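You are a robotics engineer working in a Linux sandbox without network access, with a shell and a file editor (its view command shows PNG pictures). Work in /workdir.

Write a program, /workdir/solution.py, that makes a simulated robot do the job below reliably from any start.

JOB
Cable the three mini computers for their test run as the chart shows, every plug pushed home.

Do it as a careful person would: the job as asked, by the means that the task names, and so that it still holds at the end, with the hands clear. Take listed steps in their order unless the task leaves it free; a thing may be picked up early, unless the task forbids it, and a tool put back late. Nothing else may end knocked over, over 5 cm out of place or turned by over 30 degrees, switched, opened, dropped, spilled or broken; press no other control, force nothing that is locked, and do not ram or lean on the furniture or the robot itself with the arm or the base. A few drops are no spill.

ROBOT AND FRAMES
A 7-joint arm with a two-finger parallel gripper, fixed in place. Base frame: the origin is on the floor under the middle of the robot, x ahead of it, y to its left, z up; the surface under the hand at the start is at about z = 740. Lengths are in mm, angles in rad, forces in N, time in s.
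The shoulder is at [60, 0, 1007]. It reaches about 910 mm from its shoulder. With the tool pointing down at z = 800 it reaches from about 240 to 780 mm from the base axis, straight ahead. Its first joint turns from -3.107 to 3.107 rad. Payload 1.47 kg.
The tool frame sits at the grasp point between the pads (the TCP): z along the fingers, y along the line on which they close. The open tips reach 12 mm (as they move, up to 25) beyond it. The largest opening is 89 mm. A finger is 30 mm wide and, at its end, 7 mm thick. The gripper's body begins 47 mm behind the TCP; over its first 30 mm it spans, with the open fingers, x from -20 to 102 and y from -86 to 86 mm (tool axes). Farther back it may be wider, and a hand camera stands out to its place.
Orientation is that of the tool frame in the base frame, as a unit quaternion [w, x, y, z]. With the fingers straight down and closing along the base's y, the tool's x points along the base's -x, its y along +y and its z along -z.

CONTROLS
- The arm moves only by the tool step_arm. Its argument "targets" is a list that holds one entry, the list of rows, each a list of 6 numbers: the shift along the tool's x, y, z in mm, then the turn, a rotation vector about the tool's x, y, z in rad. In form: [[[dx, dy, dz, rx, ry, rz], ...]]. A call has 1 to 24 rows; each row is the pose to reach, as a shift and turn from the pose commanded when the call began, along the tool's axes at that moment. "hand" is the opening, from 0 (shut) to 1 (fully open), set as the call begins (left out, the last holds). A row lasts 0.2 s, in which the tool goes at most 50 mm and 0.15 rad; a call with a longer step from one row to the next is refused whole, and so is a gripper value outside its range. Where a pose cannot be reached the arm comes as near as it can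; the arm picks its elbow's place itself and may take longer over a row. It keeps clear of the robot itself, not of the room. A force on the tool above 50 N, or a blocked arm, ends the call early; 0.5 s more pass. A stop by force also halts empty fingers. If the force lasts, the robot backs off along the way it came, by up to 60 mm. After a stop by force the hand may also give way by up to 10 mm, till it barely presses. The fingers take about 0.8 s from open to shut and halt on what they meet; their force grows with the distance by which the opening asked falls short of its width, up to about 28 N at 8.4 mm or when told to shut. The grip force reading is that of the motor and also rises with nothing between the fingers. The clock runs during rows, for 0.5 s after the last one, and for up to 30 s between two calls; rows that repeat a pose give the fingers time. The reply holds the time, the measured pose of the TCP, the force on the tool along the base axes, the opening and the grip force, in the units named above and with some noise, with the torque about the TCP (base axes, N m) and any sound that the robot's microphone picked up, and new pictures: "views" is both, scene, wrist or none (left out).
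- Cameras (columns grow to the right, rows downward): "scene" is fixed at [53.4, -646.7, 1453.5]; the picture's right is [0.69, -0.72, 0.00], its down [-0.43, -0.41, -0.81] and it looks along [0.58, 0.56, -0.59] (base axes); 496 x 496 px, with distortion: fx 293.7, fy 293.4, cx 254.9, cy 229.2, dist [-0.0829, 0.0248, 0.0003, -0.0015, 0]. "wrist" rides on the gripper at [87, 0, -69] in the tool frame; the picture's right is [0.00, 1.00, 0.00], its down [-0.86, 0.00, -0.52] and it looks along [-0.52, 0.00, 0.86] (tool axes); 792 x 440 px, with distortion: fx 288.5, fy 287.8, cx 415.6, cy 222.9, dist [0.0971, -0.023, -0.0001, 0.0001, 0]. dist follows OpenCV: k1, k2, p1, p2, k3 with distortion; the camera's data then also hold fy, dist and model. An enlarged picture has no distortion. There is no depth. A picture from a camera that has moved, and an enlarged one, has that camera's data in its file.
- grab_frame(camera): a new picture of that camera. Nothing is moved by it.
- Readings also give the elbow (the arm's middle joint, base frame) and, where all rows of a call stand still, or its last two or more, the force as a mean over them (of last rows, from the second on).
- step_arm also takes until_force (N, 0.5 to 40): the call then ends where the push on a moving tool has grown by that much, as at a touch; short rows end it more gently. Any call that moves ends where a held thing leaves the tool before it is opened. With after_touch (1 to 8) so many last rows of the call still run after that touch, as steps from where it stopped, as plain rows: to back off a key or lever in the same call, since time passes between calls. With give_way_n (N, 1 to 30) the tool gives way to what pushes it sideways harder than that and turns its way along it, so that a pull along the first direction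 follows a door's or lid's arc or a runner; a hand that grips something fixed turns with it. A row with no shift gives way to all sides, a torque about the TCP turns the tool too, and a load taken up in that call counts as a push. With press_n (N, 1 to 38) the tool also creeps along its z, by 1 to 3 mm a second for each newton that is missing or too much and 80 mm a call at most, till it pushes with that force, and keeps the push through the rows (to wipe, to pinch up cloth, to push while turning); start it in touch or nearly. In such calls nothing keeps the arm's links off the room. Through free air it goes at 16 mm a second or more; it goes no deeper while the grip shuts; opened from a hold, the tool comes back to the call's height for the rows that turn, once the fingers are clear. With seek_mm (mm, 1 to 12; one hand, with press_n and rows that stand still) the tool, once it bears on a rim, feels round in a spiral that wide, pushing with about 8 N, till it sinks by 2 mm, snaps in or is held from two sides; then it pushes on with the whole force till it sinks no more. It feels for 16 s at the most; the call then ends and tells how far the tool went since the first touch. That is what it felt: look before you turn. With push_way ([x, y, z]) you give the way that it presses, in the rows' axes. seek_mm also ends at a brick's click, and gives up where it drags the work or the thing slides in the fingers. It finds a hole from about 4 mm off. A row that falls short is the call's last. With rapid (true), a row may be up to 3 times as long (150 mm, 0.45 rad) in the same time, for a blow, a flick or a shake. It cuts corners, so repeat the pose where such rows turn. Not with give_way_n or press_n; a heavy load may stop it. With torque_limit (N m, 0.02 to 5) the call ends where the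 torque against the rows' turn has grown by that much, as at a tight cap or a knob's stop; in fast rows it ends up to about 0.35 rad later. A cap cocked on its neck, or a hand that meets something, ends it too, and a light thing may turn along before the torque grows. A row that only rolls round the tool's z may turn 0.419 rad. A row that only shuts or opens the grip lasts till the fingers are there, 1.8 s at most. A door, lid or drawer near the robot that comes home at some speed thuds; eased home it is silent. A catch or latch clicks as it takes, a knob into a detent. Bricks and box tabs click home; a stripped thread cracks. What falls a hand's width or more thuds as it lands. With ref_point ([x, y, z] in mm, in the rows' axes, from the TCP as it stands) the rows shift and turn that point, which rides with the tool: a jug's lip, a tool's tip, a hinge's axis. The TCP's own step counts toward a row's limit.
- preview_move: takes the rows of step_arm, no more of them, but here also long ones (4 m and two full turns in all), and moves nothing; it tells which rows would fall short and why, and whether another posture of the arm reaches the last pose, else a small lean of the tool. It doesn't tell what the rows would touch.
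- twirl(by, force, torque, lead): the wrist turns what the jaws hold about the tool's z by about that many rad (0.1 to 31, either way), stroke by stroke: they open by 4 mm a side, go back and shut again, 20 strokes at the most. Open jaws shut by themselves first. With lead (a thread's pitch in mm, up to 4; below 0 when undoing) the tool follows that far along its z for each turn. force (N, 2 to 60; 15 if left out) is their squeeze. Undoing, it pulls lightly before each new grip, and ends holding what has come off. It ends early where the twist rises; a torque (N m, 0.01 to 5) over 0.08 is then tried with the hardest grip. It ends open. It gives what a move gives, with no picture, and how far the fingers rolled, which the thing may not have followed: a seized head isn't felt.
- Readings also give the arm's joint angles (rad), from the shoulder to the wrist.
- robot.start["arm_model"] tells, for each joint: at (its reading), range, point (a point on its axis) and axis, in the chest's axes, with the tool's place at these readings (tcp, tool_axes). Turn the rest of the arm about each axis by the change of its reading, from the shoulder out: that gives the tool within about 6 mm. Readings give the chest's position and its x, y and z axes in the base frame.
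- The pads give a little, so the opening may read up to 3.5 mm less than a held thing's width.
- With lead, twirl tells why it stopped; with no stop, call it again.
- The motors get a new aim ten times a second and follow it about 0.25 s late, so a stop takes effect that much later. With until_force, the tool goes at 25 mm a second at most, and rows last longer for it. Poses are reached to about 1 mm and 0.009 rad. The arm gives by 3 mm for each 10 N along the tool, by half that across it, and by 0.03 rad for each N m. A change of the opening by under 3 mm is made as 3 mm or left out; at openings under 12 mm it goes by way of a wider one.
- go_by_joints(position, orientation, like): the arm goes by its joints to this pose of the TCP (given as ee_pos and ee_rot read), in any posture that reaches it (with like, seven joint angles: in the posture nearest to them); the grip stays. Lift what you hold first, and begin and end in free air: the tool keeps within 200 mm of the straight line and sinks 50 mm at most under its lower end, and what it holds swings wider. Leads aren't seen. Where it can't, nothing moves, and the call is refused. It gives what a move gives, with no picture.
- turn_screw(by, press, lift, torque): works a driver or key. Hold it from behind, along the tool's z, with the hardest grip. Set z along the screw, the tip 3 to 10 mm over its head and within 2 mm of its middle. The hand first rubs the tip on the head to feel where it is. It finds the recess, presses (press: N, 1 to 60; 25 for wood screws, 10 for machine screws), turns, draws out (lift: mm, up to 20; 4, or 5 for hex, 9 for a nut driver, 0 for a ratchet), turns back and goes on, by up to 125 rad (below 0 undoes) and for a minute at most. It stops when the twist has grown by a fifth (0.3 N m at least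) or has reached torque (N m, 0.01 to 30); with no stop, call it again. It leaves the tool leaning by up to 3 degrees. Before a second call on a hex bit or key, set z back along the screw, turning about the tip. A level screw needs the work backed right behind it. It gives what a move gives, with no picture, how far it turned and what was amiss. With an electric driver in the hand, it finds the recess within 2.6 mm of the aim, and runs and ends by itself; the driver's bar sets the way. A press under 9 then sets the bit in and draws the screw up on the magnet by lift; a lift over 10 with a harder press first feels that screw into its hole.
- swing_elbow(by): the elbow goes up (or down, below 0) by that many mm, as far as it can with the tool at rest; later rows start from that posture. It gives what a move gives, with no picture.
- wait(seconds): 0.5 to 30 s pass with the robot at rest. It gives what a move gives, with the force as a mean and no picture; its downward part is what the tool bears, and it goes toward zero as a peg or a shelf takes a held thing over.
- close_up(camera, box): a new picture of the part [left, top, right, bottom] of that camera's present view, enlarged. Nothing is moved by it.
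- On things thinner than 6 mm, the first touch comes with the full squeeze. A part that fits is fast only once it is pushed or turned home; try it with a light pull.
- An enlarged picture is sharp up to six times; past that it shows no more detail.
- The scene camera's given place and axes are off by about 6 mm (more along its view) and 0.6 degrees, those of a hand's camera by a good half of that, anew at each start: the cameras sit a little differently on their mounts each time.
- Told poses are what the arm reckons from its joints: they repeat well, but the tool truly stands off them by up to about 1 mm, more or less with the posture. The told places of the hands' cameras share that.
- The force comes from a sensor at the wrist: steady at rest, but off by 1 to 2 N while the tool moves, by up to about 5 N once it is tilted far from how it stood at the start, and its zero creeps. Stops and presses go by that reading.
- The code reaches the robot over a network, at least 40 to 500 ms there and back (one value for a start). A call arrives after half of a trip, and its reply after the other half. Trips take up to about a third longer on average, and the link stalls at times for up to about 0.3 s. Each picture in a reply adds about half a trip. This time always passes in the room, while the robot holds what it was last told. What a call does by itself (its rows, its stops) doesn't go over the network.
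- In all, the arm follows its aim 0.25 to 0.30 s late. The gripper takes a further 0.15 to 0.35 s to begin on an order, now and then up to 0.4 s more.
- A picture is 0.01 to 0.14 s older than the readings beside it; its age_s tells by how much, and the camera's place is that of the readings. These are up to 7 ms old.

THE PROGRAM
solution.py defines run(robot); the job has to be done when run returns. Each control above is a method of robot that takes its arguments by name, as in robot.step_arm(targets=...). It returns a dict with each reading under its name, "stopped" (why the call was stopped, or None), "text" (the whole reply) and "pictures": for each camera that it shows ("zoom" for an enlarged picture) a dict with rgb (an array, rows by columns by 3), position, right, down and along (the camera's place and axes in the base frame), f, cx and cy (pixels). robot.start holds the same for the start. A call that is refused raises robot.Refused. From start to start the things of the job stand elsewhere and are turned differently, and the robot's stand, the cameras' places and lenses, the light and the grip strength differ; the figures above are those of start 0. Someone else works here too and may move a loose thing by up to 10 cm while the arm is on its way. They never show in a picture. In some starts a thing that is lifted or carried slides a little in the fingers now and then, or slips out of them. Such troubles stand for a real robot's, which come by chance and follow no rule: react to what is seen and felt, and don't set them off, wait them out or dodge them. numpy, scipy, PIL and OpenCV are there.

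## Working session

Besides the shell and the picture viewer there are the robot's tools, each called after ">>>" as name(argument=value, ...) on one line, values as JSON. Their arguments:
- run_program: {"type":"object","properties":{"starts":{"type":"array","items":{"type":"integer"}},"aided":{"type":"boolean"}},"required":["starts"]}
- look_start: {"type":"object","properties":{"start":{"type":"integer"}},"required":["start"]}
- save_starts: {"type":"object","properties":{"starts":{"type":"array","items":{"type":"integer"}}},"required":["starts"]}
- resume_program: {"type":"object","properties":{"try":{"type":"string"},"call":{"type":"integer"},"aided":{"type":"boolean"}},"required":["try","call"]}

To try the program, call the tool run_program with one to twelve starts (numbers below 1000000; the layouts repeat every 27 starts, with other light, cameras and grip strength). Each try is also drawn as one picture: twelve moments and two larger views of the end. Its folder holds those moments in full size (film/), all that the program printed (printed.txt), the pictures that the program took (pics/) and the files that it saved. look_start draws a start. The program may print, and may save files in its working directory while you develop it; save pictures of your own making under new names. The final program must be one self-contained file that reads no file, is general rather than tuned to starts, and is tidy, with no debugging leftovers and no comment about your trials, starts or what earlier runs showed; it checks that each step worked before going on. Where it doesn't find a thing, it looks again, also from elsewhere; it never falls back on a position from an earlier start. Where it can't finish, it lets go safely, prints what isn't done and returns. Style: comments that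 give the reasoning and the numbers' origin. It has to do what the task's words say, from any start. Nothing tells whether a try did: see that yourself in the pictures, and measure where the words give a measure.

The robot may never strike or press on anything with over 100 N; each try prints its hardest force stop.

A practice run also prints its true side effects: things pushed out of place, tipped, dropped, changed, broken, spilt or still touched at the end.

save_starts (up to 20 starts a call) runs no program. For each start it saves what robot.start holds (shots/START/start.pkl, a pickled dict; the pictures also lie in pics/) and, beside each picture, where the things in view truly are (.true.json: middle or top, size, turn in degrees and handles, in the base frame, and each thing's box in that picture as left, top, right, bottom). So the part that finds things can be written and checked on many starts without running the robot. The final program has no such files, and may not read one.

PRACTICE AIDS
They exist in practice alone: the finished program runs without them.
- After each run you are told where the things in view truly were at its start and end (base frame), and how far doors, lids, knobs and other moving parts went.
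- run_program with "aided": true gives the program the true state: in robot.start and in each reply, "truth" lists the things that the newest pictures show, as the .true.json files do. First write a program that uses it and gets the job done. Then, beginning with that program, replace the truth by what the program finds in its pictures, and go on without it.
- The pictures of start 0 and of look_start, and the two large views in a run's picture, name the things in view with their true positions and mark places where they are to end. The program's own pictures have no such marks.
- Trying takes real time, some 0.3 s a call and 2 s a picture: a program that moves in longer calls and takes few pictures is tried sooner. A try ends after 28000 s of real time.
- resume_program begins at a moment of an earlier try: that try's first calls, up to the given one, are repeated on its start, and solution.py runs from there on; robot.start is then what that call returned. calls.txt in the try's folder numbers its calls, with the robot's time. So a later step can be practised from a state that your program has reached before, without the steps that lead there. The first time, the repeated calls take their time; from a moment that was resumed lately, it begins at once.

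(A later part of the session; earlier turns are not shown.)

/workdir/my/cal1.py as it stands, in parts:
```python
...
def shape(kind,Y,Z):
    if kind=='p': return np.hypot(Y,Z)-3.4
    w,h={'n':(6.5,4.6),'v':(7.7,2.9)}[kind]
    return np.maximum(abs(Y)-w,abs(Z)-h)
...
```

View /workdir/my/w.png

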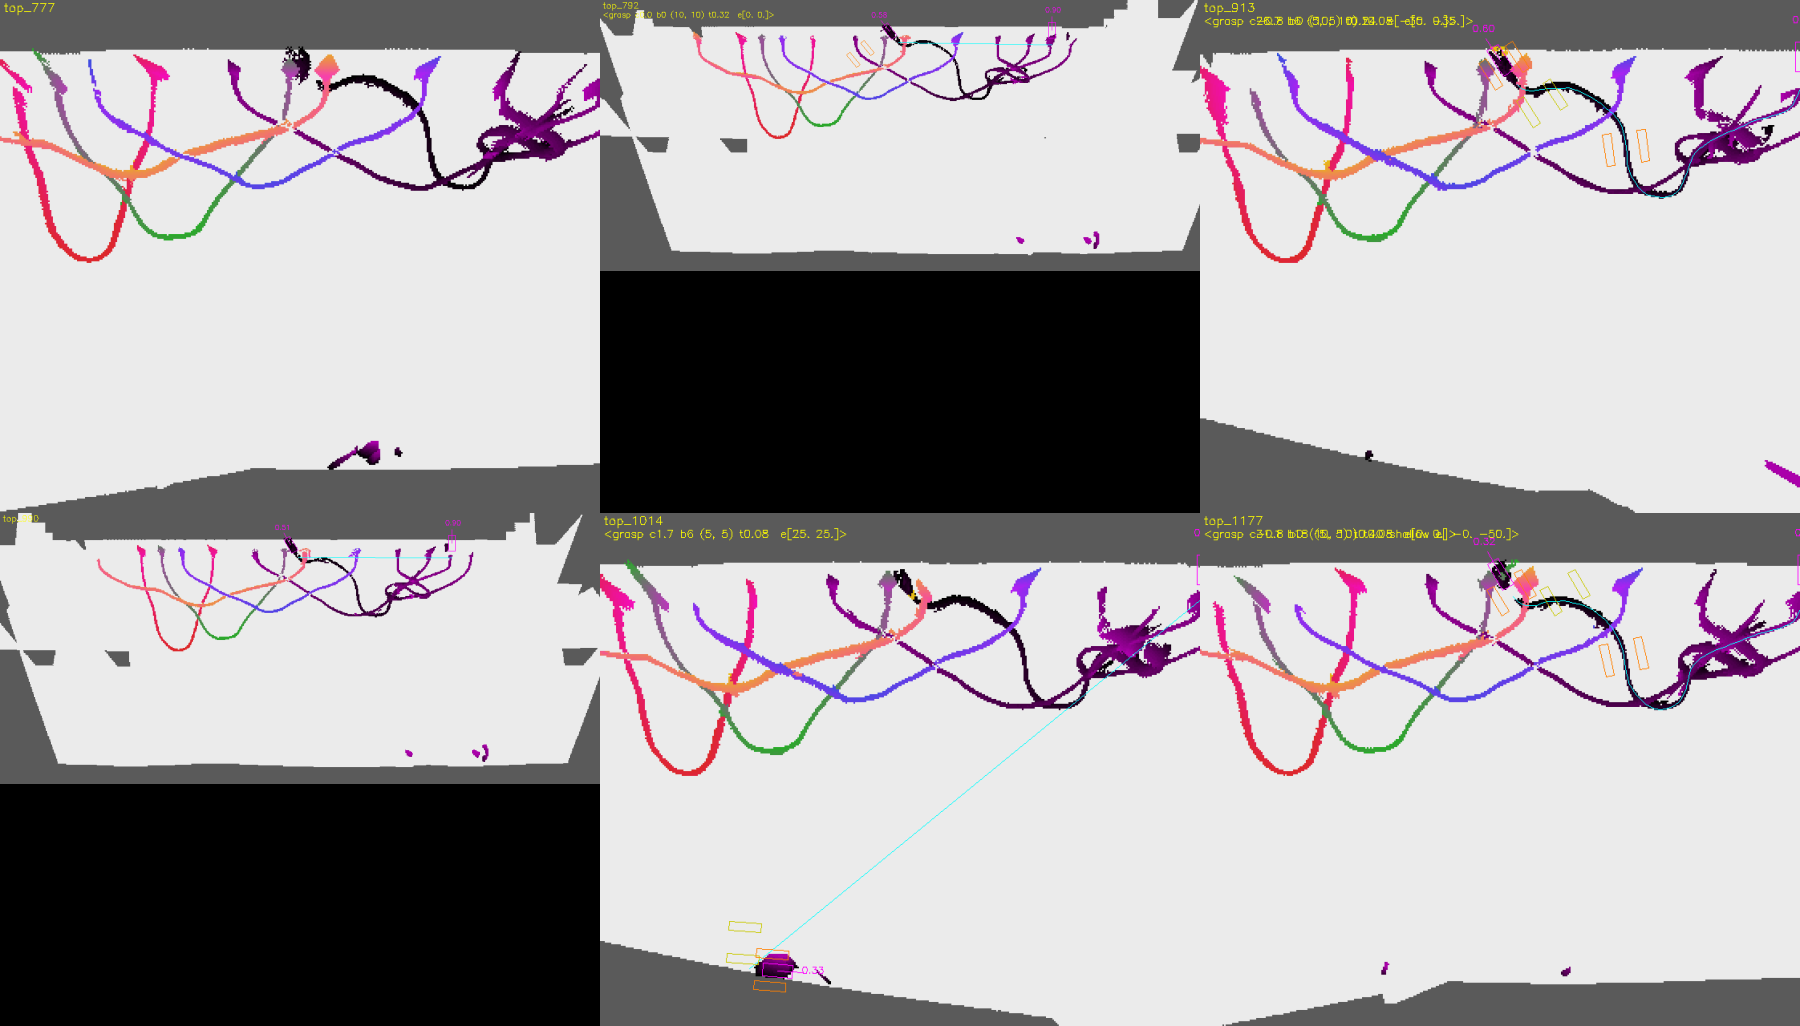

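```bash
cd /workdir/my; for r in 027_start92 027_start76; do echo $r; grep -n -i "force above\|over 50\|STOP" ../runs/$r/calls.txt | head -8 | cut -c1-220; grep -n "@" ../runs/$r/trace.txt | grep -v "FORCE$" | head -8 | cut -c1-220; done; sed -n 1,200p src/e_arm.py
```

```text
027_start92
027_start76
# ---------------------------------------------------------------- the arm

FULLY_OPEN = 89.0
CAMERA_SEAT = np.array([87.0, 0.0, -69.0])
JOINT_GIVE = 1.13e-6     # rad per N mm by which each joint yields to a load
WRIST_GIVE = np.array([0.18, 0.18, 0.36])    # and the mm per N that come on top, in the tool's axes


class Arm:
    """Moves in true coordinates: the told pose, corrected by the arm's model."""

    def __init__(self, robot):
        self.robot, self.model = robot, ArmModel(robot.start)
        self.flipped = False
        self.heard = set()      # a plug snaps as it goes home, and pops as it comes out
        self.note(robot.start)

    def note(self, reply):
        self.reply, self.joints = reply, np.array(reply["joint angles"])
        self.tcp, self.tool = self.model.true_pose(told_pose(reply), self.model.forward(self.joints)[2])
        self.opening, self.force = reply["opening"], np.array(reply["force"], float)
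        self.miss = np.zeros(6)
        for line in reply.get("text", "").splitlines():
            if line.startswith("heard"):
                self.heard.update(re.findall("snap|pop", line))
        self.side = 1 if self.joints[6] > 0 else -1

    def posture(self, tcp, tool, side):
        """Joint angles for the pose, or None if it is not in easy reach.

        With the camera toward the robot the last joint is near one of its two ends: side 1 or -1.
        Side 0 is the middle of its range, where the hand is flipped.
        """
        bearing, yaw = np.arctan2(tcp[1], tcp[0]), np.arctan2(-tool[0, 1], tool[1, 1])
        # The hand turns from straight ahead by half a turn at most, the shorter way.
        last = bearing - yaw + side * np.pi if side else bearing - wrap(yaw + np.pi)
        # Swinging the elbow out takes the wrist about 0.3 rad past its end, less with the arm stretched.
        if abs(last) > (np.pi + np.interp(np.hypot(*tcp[:2]), (600, 740), (0.35, 0.12)) if side else 2.8):
            return None
        seed = bearing + 0.6 * side, 0.6, -0.7 * side, 1.9, 0.5 * side, 0.9, np.clip(last, -2.6, 2.6)
        joints = self.model.inverse(tcp, tool, seed)
        return joints if joints is not None and joints[3] > 0.8 else None

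    def take_side(self, side, anew=False):
        """Have the wrist at this side and the shoulder unwound; turn high over the bench, far from the monitor."""
        wound = abs(wrap(self.joints[0] - np.arctan2(self.tcp[1], self.tcp[0]))) > 1.3
        if side == self.side and not (wound or anew or self.flipped):
            return
        self.move(np.r_[self.tcp[:2], max(self.tcp[2], 900)])
        tool = tool_frame(flipped=not side)
        x, y, z, w = Rotation.from_matrix(tool).as_quat()
        for reach, height, width in ((380, 1000, 150), (430, 1060, 0)):
            tcp = np.array([reach, -80.0 * side, height])
            self.move(np.r_[reach, self.tcp[1].clip(-width, width), height], opening=FULLY_OPEN)
            with contextlib.suppress(self.robot.Refused):
                self.note(self.robot.go_by_joints(position=tcp.tolist(), orientation=[w, x, y, z],
                                                  like=self.posture(tcp, tool, side).tolist()))
                self.flipped = not side
                return

    def way_to(self, tcp, tool):
        """The shift and turn to that pose, in the tool's axes."""
        return np.r_[(tcp - self.tcp) @ self.tool, Rotation.from_matrix(self.tool.T @ tool).as_rotvec()]

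    def is_at(self, tcp, tool, tolerance):
        """Within tolerance mm, a turn counted at the end of a 60 mm lever."""
        way = self.way_to(tcp, tool)
        return max(np.linalg.norm(way[:3]), 60 * np.linalg.norm(way[3:])) < tolerance

    def move(self, tcp, tool=None, stride=45.0, guard=None, opening=None, look=False):
        """Go straight to the pose, stride mm a row, stopping at guard N.  True if it got there."""
        tool = self.tool if tool is None else tool
        options = {} if guard is None else {"until_force": guard}
        if opening is not None:
            options["hand"] = opening / FULLY_OPEN
        while True:
            # Rows count from the commanded pose, which is not told.  Of the last move's miss
            # about half is chance, and by that much the commanded pose differs from the read one.
            way = self.way_to(tcp, tool) - self.miss / 2
            count = 1 + int(max(np.linalg.norm(way[:3]) / stride, np.linalg.norm(way[3:]) / 0.13))
            # A picture is older than the readings, so it waits three rows for the arm to be still.
            shares = np.minimum(np.arange(1, count + 1 + 3 * look) / count, 1)
            last = len(shares) <= 24
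            views = {"views": "wrist"} if look and last else {}
            before = self.tcp, self.tool
            self.note(self.robot.step_arm(targets=[np.outer(shares[:24], way).tolist()], **options, **views))
            if self.reply["stopped"]:
                return False
            if self.is_at(tcp, tool, 5) and last:
                self.miss = self.way_to(tcp, tool)
                return True
            if last or self.is_at(*before, 4):
                return False

    def settle(self, tcp, tool, guard, tolerance):
        """A move ends up to a millimetre or two off; short ones take that out."""
        for _ in range(3):
            if self.is_at(tcp, tool, tolerance) or not self.move(tcp, tool, guard=guard):
                break
        return self.is_at(tcp, tool, 2.5)

    def stay(self, rows, **options):
        self.note(self.robot.step_arm(targets=[[[0.0] * 6] * rows], **options))

    def push(self, force, rest):
        """Shift the aim so that the hand bears with this force on what holds it; rest is the reading without one.

        The arm is stiffest along the line from its shoulder.  Just aiming deeper would
        push up to 30 degrees askew, and jam a plug.
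        """
        lever = self.model.forward(self.joints)[2][:3]
        give = JOINT_GIVE * lever @ lever.T + self.tool * WRIST_GIVE @ self.tool.T
        shift = give @ (force - rest + self.force) @ self.tool
        count = 1 + int(np.linalg.norm(shift) / 2.5)
        shares = np.minimum(np.arange(1, count + 2) / count, 1)
        self.note(self.robot.step_arm(targets=[np.outer(shares, np.r_[shift, 0, 0, 0]).tolist()]))
        return not self.reply["stopped"]

    def ease(self, rest):
        """Take the load off the hand."""
        for _ in range(3):
            if np.linalg.norm(self.force - rest) > 3:
                self.push(np.zeros(3), rest)

    def grip(self, opening):
        self.stay(1, hand=opening / FULLY_OPEN)

    def look(self, tcp, tool):
        """Go there with the fingers wide open, and take a picture."""
        self.move(tcp, tool, opening=FULLY_OPEN, look=True)
        if "wrist" not in self.reply["pictures"] or self.opening < FULLY_OPEN - 3:
            self.stay(3, hand=1.0, views="wrist")
        return View(self.reply, self.model)
```

```bash
cd /workdir/my; cat tr.py; head -5 ../runs/027_start76/calls.txt | cut -c1-200; grep -o "@.*" ../runs/027_start76/trace.txt | sed 's/[0-9]\+//g' | sort | uniq -c | sort -rn | head
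```

```text
import sys,re
# tr.py run a b [all]: trace lines between calls a and b; survey moves are left out
d,a,b=sys.argv[1],int(sys.argv[2]),int(sys.argv[3]); n=0; mode=sys.argv[4] if len(sys.argv)>4 else ''
import glob
d=glob.glob('/workdir/runs/'+d+'*')[0]
for l in open(d+'/trace.txt'):
    m=re.match(r'\s+#(\d+)',l)
    if m: n=int(m[1])
    if not a<=n<=b: continue
    if m and (mode=='top' or ("'hand': 1.0" in l and mode!='all')): continue
    if l.startswith(('pick(','choose')) and mode!='all': continue
    l=l.rstrip().replace("np.float64","").replace("the force on the tool changed by as much a","FORCE").replace("stopped in row","@").replace("until_force","u").replace("'","").replace("the tool went since the first touch","went").replace('      #','#').replace(' step','')
    if l.startswith('best_option'): l='option '+l[l.index('scene) ->')+9:]
    l=re.sub(r'^(insert|put_down)\(\(<[^>]*>, ',r'\1(',l); l=re.sub(r'\) -> \(<[^>]*>, ',') -> (',l) if l.startswith('take(') else l
    l=re.sub(r"stops so far.*","",l)
    print(re.sub(r' \[\d+\.\ds\]$','',l)[:250])
1 0.9 s step_arm
2 2.0 s step_arm
3 4.4 s go_by_joints
4 6.8 s step_arm
5 9.6 s step_arm
```

```bash
cd /workdir/my && for r in 027_start76 027_start92; do grep -o "stopped in row.*" ../runs/$r/trace.txt | sed 's/[0-9]\+//g' | cut -c1-90| sort | uniq -c | sort -rn | head -5;  grep "stopped in row" ../runs/$r/trace.txt | grep -v "changed by as much" | cut -c1-260 | head; done
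```

```text
      6 stopped in row : the force on the tool changed by as much  stops so far: , the hardest at 
      5 stopped in row : the force on the tool changed by as much a stops so far: , the hardest at
      5 stopped in row : the force on the tool changed by as much 
      4 stopped in row : the force on the tool passed its limit at  stops so far: , the hardest at
      4 stopped in row : the force on the tool changed by as much a
      #243 590s step {'hand': 1.0} [538.7, 208.4, 879.6] F [11.8, 3.7, -9.2] op 81.6 j -0.403 -2.55  stopped in row 4: the force on the tool passed its limit at  stops so far: 1, the hardest at 60 N
      #245 594s step {'hand': 1.0} [530.0, 212.9, 883.1] F [10.1, 1.0, -6.7] op 87.6 j -0.415 -2.538  stopped in row 3: the force on the tool passed its limit at  stops so far: 2, the hardest at 62 N
      #246 596s step {'hand': 1.0} [527.4, 221.3, 876.5] F [8.8, -6.7, -5.8] op 88.8 j -0.382 -2.499  stopped in row 3: the force on the tool passed its limit at  stops so far: 3, the hardest at 62 N
      #247 598s step {'hand': 1.0} [525.7, 226.1, 863.7] F [5.5, -10.3, -5.1] op 88.8 j -0.323 -2.457  stopped in row 3: the force on the tool passed its limit at  stops so far: 4, the hardest at 62 N
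     36 stopped in row : the force on the tool changed by as much a
      9 stopped in row : the force on the tool changed by as much 
      2 stopped in row : the force on the tool changed by as much a stops so far: , the hardest at
      1 stopped in row : the held thing left the tool; the commande
      1 stopped in row : the force on the tool passed its limit at  stops so far: , the hardest at
      #587 1369s step {} [635.5, -253.9, 804.1] F [-2.4, 0.4, 0.2] op 9.2 j -0.278 2.604  stopped in row 7: the held thing left the tool; the commande
      #1276 3086s step {'hand': 1.0} [564.4, -221.7, 869.9] F [-2.5, -2.2, -1.2] op 81.6 j -0.328 2.379  stopped in row 3: the force on the tool passed its limit at  stops so far: 1, the hardest at 61 N
```

```bash
cd /workdir/my && python tr.py 027_start76 226 252 all | cut -c1-190; echo; python tr.py 027_start92 1268 1277 all | cut -c1-170
```

```text
#226 555s {u: 5.0} [529.2, -27.0, 845.1] F [-0.3, -0.1, -0.3] op 14.8 j -0.094 -1.836
pick((1.00, <blue [532.1 -35.7 746.2] y-72 p0 r-0 s0.95 >, BLUE NET, -1, <grasp c0.2 b6 (5, 5) t0.08  e[0. 0.]>), scene) -> (<blue [532.1 -35.7 746.2] y-72 p0 r-0 s0.95 >, [-6.4  0.  20.9], 
#227 562s {u: 5.0} [634.4, -131.4, 846.0] F [-0.1, 0.2, -0.1] op 15.2 j -0.84 -3.056
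#228 564s {u: 5.0} [634.2, -131.4, 807.5] F [-0.3, 0.3, -0.2] op 15.2 j -0.812 -3.033
#229 565s {u: 5.0} [634.5, -131.1, 808.0] F [-0.3, 0.3, -0.2] op 15.2 j -0.817 -3.04
#230 568s {u: 3.5} [648.2, -131.7, 807.6] F [2.0, -0.4, -1.1] op 15.2 j -0.787 -3.04  @ 12: the force on the tool changed by as much
#231 569s {} [648.5, -131.7, 808.0] F [-5.3, 0.6, -0.6] op 15.2 j -0.78 -3.044
#232 570s {} [651.0, -131.5, 808.1] F [-6.3, -0.8, -2.8] op 15.2 j -0.77 -3.04
#233 572s {} [652.8, -131.5, 808.4] F [-11.0, 0.2, -0.9] op 15.2 j -0.764 -3.044
#234 573s {} [653.0, -131.4, 808.6] F [-14.7, -0.4, -0.3] op 15.2 j -0.759 -3.042
enter([ 644.9 -132.   808.2], [[-1.  -0.   0.1]
 [-0.   1.   0. ]
 [-0.1  0.  -1. ]], [1. 0. 0.], [-0.3  0.3 -0.2]) -> True
#235 574s {} [656.2, -131.2, 808.5] F [-14.2, -0.9, -5.4] op 15.2 j -0.747 -3.04   heard: snap
#236 576s {} [657.4, -131.3, 808.6] F [-19.6, -0.6, -0.1] op 15.2 j -0.745 -3.042
push_home([1. 0. 0.], [-0.3  0.3 -0.2]) -> True
#237 578s {} [656.9, -131.5, 807.9] F [-4.0, 1.1, -0.2] op 15.2 j -0.761 -3.042
#238 579s {} [656.8, -131.6, 807.7] F [-0.3, 2.2, -0.8] op 15.2 j -0.764 -3.04
insert([-6.4  0.  20.9], 0.08, False), BLUE NET) -> True
#239 580s {hand: 0.26} [656.9, -132.2, 807.9] F [0.3, -0.1, -0.4] op 22.8 j -0.759 -3.035
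#240 582s {u: 5.0} [650.8, -132.9, 843.9] F [-0.3, 0.0, -0.1] op 22.8 j -0.796 -3.063
#241 584s {hand: 1.0} [650.6, -133.1, 874.3] F [-0.3, -0.4, 0.3] op 88.8 j -0.85 -3.058
choose() -> (MONITOR VIDEO-GREEN VIDEO, Lead(<yellow [543.1 317.  745.7] y-12 p0 r0 s0.91 > <yellow [533.6 277.7 745.7] y-10 p0 r-0 s0.92 > n87))
#242 587s {hand: 1.0} [588.4, 242.9, 879.3] F [0.3, -0.8, -0.2] op 88.8 j -0.124 -2.484
#243 590s {hand: 1.0} [538.7, 208.4, 879.6] F [11.8, 3.7, -9.2] op 81.6 j -0.403 -2.55  @ 4: the force on the tool passed its limit at  
#244 592s {hand: 1.0} [538.5, 207.9, 879.3] F [2.8, 0.1, -2.5] op 88.4 j -0.401 -2.548   
#245 594s {hand: 1.0} [530.0, 212.9, 883.1] F [10.1, 1.0, -6.7] op 87.6 j -0.415 -2.538  @ 3: the force on the tool passed its limit at  
#246 596s {hand: 1.0} [527.4, 221.3, 876.5] F [8.8, -6.7, -5.8] op 88.8 j -0.382 -2.499  @ 3: the force on the tool passed its limit at  
#247 598s {hand: 1.0} [525.7, 226.1, 863.7] F [5.5, -10.3, -5.1] op 88.8 j -0.323 -2.457  @ 3: the force on the tool passed its limit at  
#248 600s {hand: 1.0} [544.1, 389.7, 882.6] F [-0.2, -0.5, 0.5] op 88.8 j 0.201 -2.251   
take_stock(6 views, (2), 297.34) -> (scene, (Lead(<yellow [543.3 316.9 745.7] y-12 p0 r-0 s0.65 > <yellow [533.8 278.  745.7] y-10 p0 r-0 s0.65 > n2)))
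option  (2.55, <yellow [543.3 316.9 745.7] y-12 p0 r-0 s0.65 >, MONITOR VIDEO, -1, <grasp c1.9 b6 (5, 5) t0.08  e[36.  0.]>)
#249 607s {hand: 1.0} [564.2, 319.9, 845.8] F [-0.4, -0.3, 0.0] op 88.8 j -0.005 -2.0   
#250 609s {hand: (0.35)} [564.3, 319.9, 845.8] F [-0.4, -0.2, -0.2] op 31.2 j -0.005 -2.0   
#251 613s {u: 5.0} [570.3, 319.8, 781.6] F [-0.1, 0.3, 0.1] op 31.2 j 0.044 -1.946   
#252 615s {u: 5.0} [533.5, 318.9, 781.2] F [0.0, 0.0, 0.0] op 31.2 j 0.014 -1.89   

#1268 3074s {hand: 0.18} [548.5, -185.4, 774.3] F [4.0, -1.0, 0.0] op 15.3 j -0.344 2.365
#1269 3076s {u: 5.0} [547.4, -185.8, 797.5] F [4.3, -1.1, -1.3] op 15.3 j -0.339 2.363  @ 1: FORCE
#1270 3077s {u: 5.0, hand: 0.24} [552.5, -186.7, 796.6] F [0.4, -0.5, -0.9] op 20.7 j -0.332 2.379
#1271 3079s {u: 5.0} [551.7, -186.9, 804.3] F [2.2, -1.3, -1.2] op 20.7 j -0.33 2.379  @ 1: FORCE
#1272 3080s {u: 5.0, hand: 0.3} [549.4, -187.5, 805.8] F [4.1, -0.9, -1.7] op 25.5 j -0.33 2.367  @ 1: FORCE
#1273 3082s {u: 5.0} [551.6, -187.8, 816.1] F [4.0, -0.9, -1.9] op 25.5 j -0.326 2.367  @ 1: FORCE
#1274 3083s {u: 5.0, hand: 0.35} [551.5, -186.7, 815.9] F [4.8, -1.5, -2.3] op 29.9 j -0.326 2.365
#1275 3085s {hand: 1.0} [558.9, -186.4, 863.2] F [32.0, -8.9, -26.5] op 45.9 j -0.314 2.367
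pull_out(Lead(<black [631.1 -69.4 745.4] y28 p0 r0 s0.38 > <black [ 666.3 -349.5  786.4] y0 p0 r0 s0.90 HUB B> n79), <black [631.1 -69.4 745.4] y28 p0 r0 s0.38 >, scene) 
#1276 3086s {hand: 1.0} [564.4, -221.7, 869.9] F [-2.5, -2.2, -1.2] op 81.6 j -0.328 2.379  @ 3: the force on the tool passed its limit at  
#1277 3088s {hand: 1.0} [568.6, -213.8, 867.5] F [-0.1, -0.2, -1.0] op 88.7 j -0.323 2.374   
```

```bash
cd /workdir/my && ls ../runs/027_start76/pics | sed -n '1,3p'; ls ../runs/027_start76/pics | grep png | awk -F_ '$1>=170 && $1<=250' | tr '\n' ' '; ls ../runs/027_start76/film; sed -n 1,110p src/d_scene.py
```

```text
000_scene.json
000_scene.png
000_wrist.json
177_wrist.png 178_wrist.png 179_wrist.png 180_wrist.png 181_wrist.png 182_wrist.png 183_wrist.png 207_wrist.png 208_wrist.png 209_wrist.png 210_wrist.png 211_wrist.png 212_wrist.png 217_wrist.png 218_wrist.png 219_wrist.png 220_wrist.png 221_wrist.png 222_wrist.png 223_wrist.png 224_wrist.png 226_wrist.png 227_wrist.png 228_wrist.png 229_wrist.png 233_wrist.png 00_0s.png
01_45s.png
02_102s.png
03_147s.png
04_209s.png
05_290s.png
06_454s.png
07_626s.png
08_777s.png
09_909s.png
10_1119s.png
11_1274s.png
# ---------------------------------------------------------------- plugs and cords

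EDGE_RADIUS = 1.5    # the rounding of a plug body's edges


class Plug:
    """A plug's pose: the middle of its body, and axes with x toward the nose and z up.

    Its top and bottom are alike.  Standing on its side, it has its width and height exchanged.
    """

    def __init__(self, colour, centre, axes, on_side=False):
        self.colour, self.kind, self.on_side = colour, KIND[colour], on_side
        self.centre, self.axes = np.array(centre, float), axes
        self.half = np.r_[BODY, (self.kind.width, self.kind.height)[::-1 if on_side else 1]] / 2
        self.score = 0.0
        self.socket = None      # its name, once the plug sits in one

    @property
    def yaw(self):
        return np.arctan2(self.axes[1, 0], self.axes[0, 0])

    @property
    def pitch(self):
        return np.arcsin(self.axes[2, 0])

    @property
    def roll(self):
        return np.arctan2(self.axes[2, 1], self.axes[2, 2])

    @property
    def tail(self):
        """Where the cord leaves the boot."""
        return self.centre - self.axes[:, 0] * (BODY / 2 + BOOT)

    def outline(self, eye):
        """Points on the plug's outline as seen from eye, and their outward normals."""
        eye = (eye - self.centre) @ self.axes
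        core = self.half - EDGE_RADIUS
        points, normals = [], []
        for along, a, b in ((0, 1, 2), (1, 2, 0), (2, 0, 1)):
            for sign_a, sign_b in itertools.product((1, -1), repeat=2):
                facing_a, facing_b = sign_a * eye[a] - core[a], sign_b * eye[b] - core[b]
                if facing_a * facing_b >= 0:     # on the outline just one of an edge's faces is seen
                    continue
                corner, normal = np.zeros(3), np.zeros(3)
                corner[[a, b]] = sign_a * core[a], sign_b * core[b]
                normal[[a, b]] = unit(np.array([sign_a * abs(facing_b), sign_b * abs(facing_a)]))
                for s in np.linspace(-0.85, 0.85, int(core[along] / 1.3)) * core[along]:
                    points.append(corner + s * np.eye(3)[along] + EDGE_RADIUS * normal)
                    normals.append(normal)
        # The boot tapers from a radius of 4.25 to 2.75.
        boot = np.array([(-BODY / 2 - s, 0, 0) for s in np.linspace(0.2, 1, 5) * BOOT])
        radius = np.linspace(3.95, 2.75, 5)[:, None]
        side = unit(np.cross((1, 0, 0), eye))
        points, normals = np.array(points), np.array(normals)
        # Leave out what the boot covers of the body's outline, and the body of the boot's.
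        by_boot = (points[:, 0] < -core[0] + 0.1) & (abs(points @ side) < 5.5) & (normals[:, 0] < -0.3)
        points, normals = points[~by_boot], normals[~by_boot]
        for sign in (1, -1):
            flank = boot + sign * radius * side
            reach = (-BODY / 2 - flank[:, :1]) / (eye - flank)[:, :1]
            behind_body = (abs(flank + reach * (eye - flank))[:, 1:] < self.half[1:] + 1).all(1)
            points = np.r_[points, flank[~behind_body]]
            normals = np.r_[normals, np.tile(sign * side, ((~behind_body).sum(), 1))]
        return points @ self.axes.T + self.centre, normals @ self.axes.T

    def edges(self, views, span):
        """Along each outline normal: what the pixels are, in steps of 0.4 mm."""
        steps = np.arange(-span, span + 0.01, 0.4)
        found = []
        for view in views:
            points, normals = self.outline(view.position)
            labels = view.sample(view.labels, points[:, None] + steps[:, None] * normals[:, None], cv2.INTER_NEAREST)
            found.append((points, normals, labels))
        return (*(np.concatenate(part) for part in zip(*found)), steps)

    def align(self, views, bench, flat):
        """Move the plug till its outline lies on the pictures' edges from its colour to the bench."""
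        for span in (6.0, 6.0, 4.8, 4.0, 3.2, 2.8, 2.8):
            points, normals, labels, steps = self.edges(views, span)
            own, bare = labels == self.colour, labels == BENCH
            edge = own[:, :-3] & own[:, 1:-2] & bare[:, 2:-1] & bare[:, 3:]
            offsets = np.where(edge, steps[1:-2] + 0.2, np.inf)
            offset = offsets[np.arange(len(points)), abs(offsets).argmin(1)]
            seen = np.isfinite(offset)
            if seen.sum() < 15:
                return self
            offset = offset[seen]
            rows = np.c_[normals, np.cross(points - self.centre, normals)][seen]
            weight = 1 / np.sqrt(1 + (offset / (0.15 * span)) ** 2)
            # Either it must lie flat on the bench, or it merely tends to be level and above it.
            lowest = self.centre[2] - abs(self.axes[2]) @ (self.half - EDGE_RADIUS) - EDGE_RADIUS - bench
            level = heading(self.yaw)
            firmness = np.array((1000, 1000, 100) if flat else (8, 8, 3 * (lowest < 0)))
            prior = np.array([np.r_[0, 0, 0, level], np.r_[0, 0, 0, np.cross(level, (0, 0, 1))], np.eye(6)[2]])
            wanted = -firmness * (wrap(4 * self.roll) / 4, self.pitch, lowest)
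            damping = np.diag([0.5] * 3 + [5.0] * 3)
            step = np.linalg.lstsq(np.r_[rows * weight[:, None], prior * firmness[:, None], damping],
                                   np.r_[offset * weight, wanted, np.zeros(6)], rcond=None)[0]
            self.centre = self.centre + step[:3]
            self.axes = turn(step[3:]) @ self.axes
        self.score = self.likeness(views)
        return self

    def fit(self, views, bench):
        """Find its pose nearby.  Shadows can mimic ten degrees of pitch, so lying flat has the benefit of the doubt."""
        views = sorted((v for v in views if v.sample(v.labels, self.centre[None, None], cv2.INTER_NEAREST)),
                       key=lambda v: np.linalg.norm(v.position - self.centre))[:6]
        if len(views) > 1:
```

```bash
cd /workdir/my && python - <<'E'
import cv2,numpy as np
d='/workdir/runs/027_start76/'
a=cv2.imread(d+'film/07_626s.png'); print(a.shape)
ims=[cv2.imread(d+'pics/%d_wrist.png'%n) for n in (226,227,229)]
a=cv2.resize(a,(792,int(792*a.shape[0]/a.shape[1])))[:440]
a=np.pad(a,((0,440-a.shape[0]),(0,0),(0,0)))
cv2.imwrite('w.png',np.vstack([np.hstack([a,ims[0]]),np.hstack(ims[1:])]))
E
sed -n 110,260p src/d_scene.py; cat src/f_grasp.py
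```

```text
(400, 640, 3)
        if len(views) > 1:
            self.align(views, bench, False)
            flat = Plug(self.colour, np.r_[self.centre[:2], bench + self.half[2]], frame(self.yaw), self.on_side)
            if flat.align(views, bench, True).score > max(self.score - 0.12, 0):
                self.centre, self.axes, self.score = flat.centre, flat.axes, max(flat.score, self.score)
        return self

    def likeness(self, views):
        """1 where the outline has the plug's colour inside it and the bench outside, all round."""
        _, _, labels, _ = self.edges(views, 1.6)
        inner, outer = labels[:, 0], labels[:, -1]
        agree = np.sum((inner == self.colour) & (outer == BENCH))
        touching = np.sum((inner == self.colour) & (outer > BENCH) & (outer != self.colour))
        hidden = np.sum((inner > BENCH) & (inner != self.colour))
        known = np.sum((inner != UNKNOWN) & (outer != UNKNOWN))
        return (agree + 0.8 * touching + 0.4 * hidden - 1.5 * np.sum(inner == BENCH)) / (known + 5)


class Scene:
    """The space over the bench, carved by several views into cells of each lead's colour."""
    CELL = np.array([1.5, 1.5, 3.0])
    LEVELS = 21      # up to just above the sockets

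    def __init__(self, views, rail, near, far):
        self.views, self.rail = views, rail
        self.origin = np.array([*near, rail.bench + CORD_RADIUS])
        nx, ny = np.ceil((np.array(far) - near) / self.CELL[:2]).astype(int)
        warps = [[view.matrix @ np.c_[(0, self.CELL[1], 0), (self.CELL[0], 0, 0),
                                      self.origin + (0, 0, level * self.CELL[2]) - view.position]
                  for level in range(self.LEVELS)] for view in views]

        def spread(image, levels):
            """Each cell gets the value of the pixel that looks through it."""
            flags = cv2.INTER_NEAREST | cv2.WARP_INVERSE_MAP
            return np.array([cv2.warpPerspective(image, warp, (ny, nx), flags=flags) for warp in levels])

        votes = np.zeros((BLACK + 1, self.LEVELS, nx, ny), np.uint8)
        for view, levels in zip(views, warps):
            cells = spread(view.labels, levels)
            for label in range(BENCH, BLACK + 1):
                votes[label] += cells == label
        most, bare, seen = votes[YELLOW:].max(0), votes[BENCH], votes.sum(0, dtype=np.uint8)
        support = most * ((most >= 2) & (most >= 5 * bare) & (2 * most >= seen))
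        # Two views can meet in a ghost.  A cell is kept if, for some view, nothing
        # along its line of sight is borne out by more views.
        solid = np.zeros(support.shape, bool)
        for view, levels in zip(views, warps):
            best = np.max([cv2.warpPerspective(plane, warp, view.size, flags=cv2.INTER_NEAREST)
                           for plane, warp in zip(support, levels)], 0)
            best = spread(cv2.dilate(best, square(3)) * (view.labels > BENCH), levels)
            solid |= (best > 0) & (support >= np.minimum(best, 4))
        cells = np.where(solid, YELLOW + votes[YELLOW:].argmax(0), np.where(seen > 1, BENCH, UNKNOWN))
        self.cells = np.ascontiguousarray(cells.astype(np.uint8).transpose(1, 2, 0))
        self.well_seen = seen[2] >= 2
        parts, _ = ndimage.label(self.cells > BENCH, np.ones((3, 3, 3)))
        real = (np.bincount(parts.ravel()) >= 40)[parts] & (parts > 0)      # 40 cells are 10 mm of cord
        self.obstacles = self.origin + np.argwhere(real) * self.CELL, self.cells[real]
        self.tolls = {}

    def at(self, points, cells=None):
        cells = self.cells if cells is None else cells
        index = np.rint((points - self.origin) / self.CELL).astype(int)
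        index[..., 2] = np.maximum(index[..., 2], 0)
        inside = ((index >= 0) & (index < cells.shape)).all(-1)
        index[~inside] = 0
        return cells[index[..., 0], index[..., 1], index[..., 2]] * inside

    def guess_plugs(self, colour, spot, on_side, roll):
        """Try a plug's shape all ways round near this spot, and fit the best two to the pictures."""
        half = Plug(colour, spot, None, on_side).half[1]
        body = lattice(np.linspace(-12, 12, 7), np.array([-1, 0, 1]) * (half - 1.5), (-3, 3)).reshape(-1, 3)
        boot = lattice(np.linspace(-16, -28, 7), (-1, 1), (0,)).reshape(-1, 3)
        around = np.r_[lattice(np.linspace(-12, 12, 5), np.array([-1, 1]) * (half + 3), (0,)).reshape(-1, 3),
                       lattice((-20, -24), (-6.5, 6.5), (0,)).reshape(-1, 3),
                       lattice((19, 23), (-4.5, 4.5), (0,)).reshape(-1, 3)]
        weights = np.r_[[1 / len(body)] * len(body), [0.4 / len(boot)] * len(boot), [-0.5 / len(around)] * len(around)]
        frames = np.array([frame(yaw) for yaw in np.arange(0, 2 * np.pi, np.pi / 12)])
        shifts = lattice(np.arange(-9, 9.1, 3), (-2, 0, 2), (-3, 0, 3)).reshape(-1, 3)
        turned = np.einsum("fij,spj->fspi", frames, shifts[:, None] + np.r_[body, boot, around])
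        fits = (self.at(spot + turned) == colour) @ weights
        ways = fits.max(1)
        peaks = np.argsort(-ways * (ways >= ndimage.maximum_filter1d(ways, 5, mode="wrap")))[:2]
        guesses = [Plug(colour, spot + frames[f] @ shifts[fits[f].argmax()], frames[f] @ frame(0, 0, roll), on_side)
                   for f in peaks if ways[f] > 0.6]
        return [plug.fit(self.views, self.rail.bench) for plug in guesses]

    def find_plugs(self, colour):
        """Plugs are where the colour is too thick for a cord."""
        thick = ndimage.uniform_filter((self.cells == colour).astype(np.float32), (7, 7, 3))
        plugs = []
        for _ in range(12):
            cell = np.array(np.unravel_index(thick.argmax(), thick.shape))
            if thick.max() < 0.6:
                break
            i, j, k = np.maximum(cell - (7, 7, 5), 0)
            thick[i:cell[0] + 8, j:cell[1] + 8, k:cell[2] + 6] = 0
            spot = self.origin + cell * self.CELL
            # Only the flat video plug looks different when it stands on its side or leans on a cord.
            for pose in ((False, 0), (True, 0), (False, 0.65), (False, -0.65))[:4 if KIND[colour] is VIDEO else 1]:
                if not any(p.score > 0.7 and np.linalg.norm(spot - p.centre) < 16 for p in plugs):
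                    plugs += self.guess_plugs(colour, spot, *pose)
        kept = []
        for plug in sorted(plugs, key=lambda p: -p.score):
            if plug.score > 0.3 and all(np.linalg.norm(plug.centre - p.centre) > 13 for p in kept):
                kept.append(plug)
        return kept

    def trace(self, start, ends):
        """Follow the cord from the plug start.  For each of ends: (cost, path) of the best way to it.

        A beam search over place and heading.  Leaving the colour and bending cost; the cord's known
        length tells its own far end from a neighbour's where cords cross or run side by side.
        An end of None stands for wherever the cord is last seen.
        """
        if start.colour not in self.tolls:
            own = ndimage.uniform_filter((self.cells == start.colour).astype(np.float32), (3, 3, 1))
            covered = ndimage.maximum_filter((self.cells != BENCH) & (self.cells != start.colour), (3, 3, 3))
            self.tolls[start.colour] = (1 - np.minimum(1.5 * own, 1)) * np.where(covered, 0.25, 1).astype(np.float32) - 0.25
        tolls, length, stride = self.tolls[start.colour], CORD_LENGTH[start.colour], 5.0
        bend, climb = lattice(np.linspace(-0.48, 0.48, 9), (-3.0, 0.0, 3.0)).reshape(-1, 2).T
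        place, yaw, cost = start.tail[None], np.array([start.yaw + np.pi]), np.zeros(1)
        history, best = [], [(np.inf, None)] * len(ends)
        for step in range(1, int((length + 30) / stride)):
            parent = np.repeat(np.arange(len(yaw)), len(bend))
            yaw = (yaw[:, None] + bend).ravel()
            rise = np.tile(climb, len(place))
            place = place[parent] + heading(yaw) * np.sqrt(stride ** 2 - 0.5 * rise ** 2)[:, None]
            place[:, 2] = np.maximum(place[:, 2] + rise, self.origin[2])
            cost = (cost[:, None] + 2 * bend ** 2 + 0.03 * abs(climb)).ravel() + self.at(place, tolls) + 0.25
            order = np.argsort(cost)[:4000]
            state = np.rint(np.c_[place[order] / (3, 3, 4), yaw[order] / 0.24]).astype(np.int64)
            keep = order[np.sort(np.unique(state @ (10 ** 9, 10 ** 6, 10 ** 3, 1), return_index=True)[1])[:500]]
            place, yaw, cost = place[keep], yaw[keep], cost[keep]
            history.append((place, parent[keep]))
            for k, end in enumerate(ends):
                total = cost - 0.2 * step      # a little less than a step over unseen ground costs
                if end is not None:
                    offset = (end.tail - place) @ end.axes
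                    total = (cost + np.sum((offset / (5, 3, 5)) ** 2, 1) + (wrap(yaw - end.yaw) / 0.4) ** 2
                             + ((step * stride + offset[:, 0] - length) / 7) ** 2)
                if total.min() < best[k][0]:
                    path, i = [], total.argmin()
                    for places, parents in history[::-1]:
                        path.append(places[i])
                        i = parents[i]
                    best[k] = total.min(), np.array([start.tail] + path[::-1])
        return best


# ---------------------------------------------------------------- choosing a grasp

TIP = 24.8           # how far the nearly shut fingertips reach beyond the TCP
FINGER = 15.0        # half a finger's width
HOVER = 80.0         # the fingertips clear the boxes (74 high) and the arched cords (50) from here
# The hand by height above its tips: its reach forward, backward (the camera) and beyond a pad.
HAND = np.array([(0, 15, 15, 8), (12, 15, 15, 8), (16, 15, 15, 13), (38, 15, 15, 14), (47, 15, 15, 21),
                 (56, 17, 17, 34), (66, 18, 18, 42), (70, 20, 102, 48), (100, 38, 102, 54)], float).T
BACKS = (6.5, 10, 14, 18, 21)      # grasps from just behind a plug's middle to its rear end
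GAPS = ((5, 5), (2, 6), (6, 2), (2.5, 2.5))
CORD_GAPS = ((10, 10), (10, 5), (5, 10)) + GAPS      # a cord may shift as the fingers come
ENTRIES = np.array([(0, 0, 0)] + [r * heading(a) for r in (12, 24, 36, 50) for a in np.arange(8) * np.pi / 4])


def depth_in_hand(points, opening):
    """How deep these points (tool axes) lie in the hand, with the space between its fingers."""
    height = TIP - points[..., 2]
    front, back, side = (np.interp(height, HAND[0], row) for row in HAND[1:])
    depth = np.minimum(np.minimum(front + points[..., 0], back - points[..., 0]), opening / 2 + side - abs(points[..., 1]))
    return np.where(height > 0, depth, -np.inf)


class Grasp:
    """A way to take a plug, or a stretch of cord, from above, in terms of that thing's pose."""

    def __init__(self, back, gaps, tilt, shallow=False, flipped=False):
        self.back = back          # of the fingers' middle, behind the thing's
        self.gaps = gaps          # left and right of it before the fingers shut
        self.tilt, self.flipped = tilt, flipped
        self.shallow = shallow    # the fingertips stay above a cord that lies beside it
        self.entry = ENTRIES[0]   # where the fingers come down, to slide in from there
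        self.cost = 0.12 * max(back - 6.5, 0) + 0.12 * (10 - sum(gaps)) + 0.05 * abs(gaps[0] - gaps[1])
        self.cost += 2 * tilt + shallow * (0.8 + 6 * tilt)

    def opening(self, thing):
        return 2 * thing.half[1] + sum(self.gaps)

    def pose(self, thing, bench):
        tool = tool_frame(thing.yaw, thing.pitch + self.tilt, flipped=self.flipped)
        point = thing.centre + frame(thing.yaw, thing.pitch) @ (-self.back, (self.gaps[0] - self.gaps[1]) / 2, 0)
        corner = max(bench + 0.8, point[2] - (0.8 if self.shallow else 7.5))
        tips = corner + FINGER * abs(tool[2, 0])
        return point + tool[:, 2] * ((tips - point[2]) / tool[2, 2] - TIP), tool


def plan_grasp(thing, scene, fixed, backs, gaps, tilts, flipped):
    """The cheapest grasp.  A cord under a finger costs about 5; fixed points must be left alone."""
    points, colours = scene.obstacles
    near = np.linalg.norm(points[:, :2] - thing.centre[:2], axis=1) < 110
    points, colours = points[near], colours[near]
    fixed = fixed[np.linalg.norm(fixed[:, :2] - thing.centre[:2], axis=1) < 170]
    # The thing's own cells bulge by some 3 mm to its sides, and by up to 20 toward the cameras.
    x, y, z = ((points - thing.centre) @ frame(thing.yaw, thing.pitch)).T
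    own = (abs(y) < thing.half[1] + 3.5) & (z < thing.half[2] + 20) & (x < thing.half[0] + 8) & (colours == thing.colour)
    points, arched = points[~own], z[~own] > thing.half[2] + 5
    low, high = points[~arched], points[arched][::2]
    low[:, 2] = np.maximum(low[:, 2] - 3.75, scene.rail.bench + 2 * CORD_RADIUS)   # cells stand too tall
    # On the way out the thing must not catch under a cord or a seated plug.
    tip = thing.half[0] + thing.kind.nose
    x, y, z = np.moveaxis((np.r_[high, fixed] - thing.centre - ENTRIES[:, None]) @ frame(thing.yaw), -1, 0)
    snags = np.sum((x > -thing.half[0]) & (x < tip + 2) & (abs(y) < thing.half[1] + 2) & (z > 0), 1) / 10
    snags += np.where(ENTRIES.any(1), 0.6 + np.linalg.norm(ENTRIES, axis=1) / 40, 0)
    grasps = [Grasp(*choice, flipped) for choice in itertools.product(backs, gaps, tilts, (False, True))]
    for grasp in grasps:
        tcp, tool = grasp.pose(thing, scene.rail.bench)
        grasp.cost += np.clip(depth_in_hand((low - tcp) @ tool, grasp.opening(thing)) / 2 + 0.25, 0, 1).sum() / 12
        grasp.cost += 20 * (depth_in_hand((fixed - tcp) @ tool, grasp.opening(thing)) > -2.5).any()
    best = None
    for grasp in sorted(grasps, key=lambda g: g.cost):
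        if best and grasp.cost >= best.cost:
            break
        tcp, tool = grasp.pose(thing, scene.rail.bench)
        starts, opening = tcp + ENTRIES[:, None], grasp.opening(thing)
        costs = snags + np.clip(depth_in_hand((high - starts) @ tool, opening) / 3 + 0.7, 0, 1).sum(1) / 10
        costs += 20 * (depth_in_hand((fixed - starts) @ tool, opening) > -2.5).any(1)
        grasp.entry, grasp.cost = ENTRIES[costs.argmin()], grasp.cost + costs.min()
        best = min(best or grasp, grasp, key=lambda g: g.cost)
    return best
```

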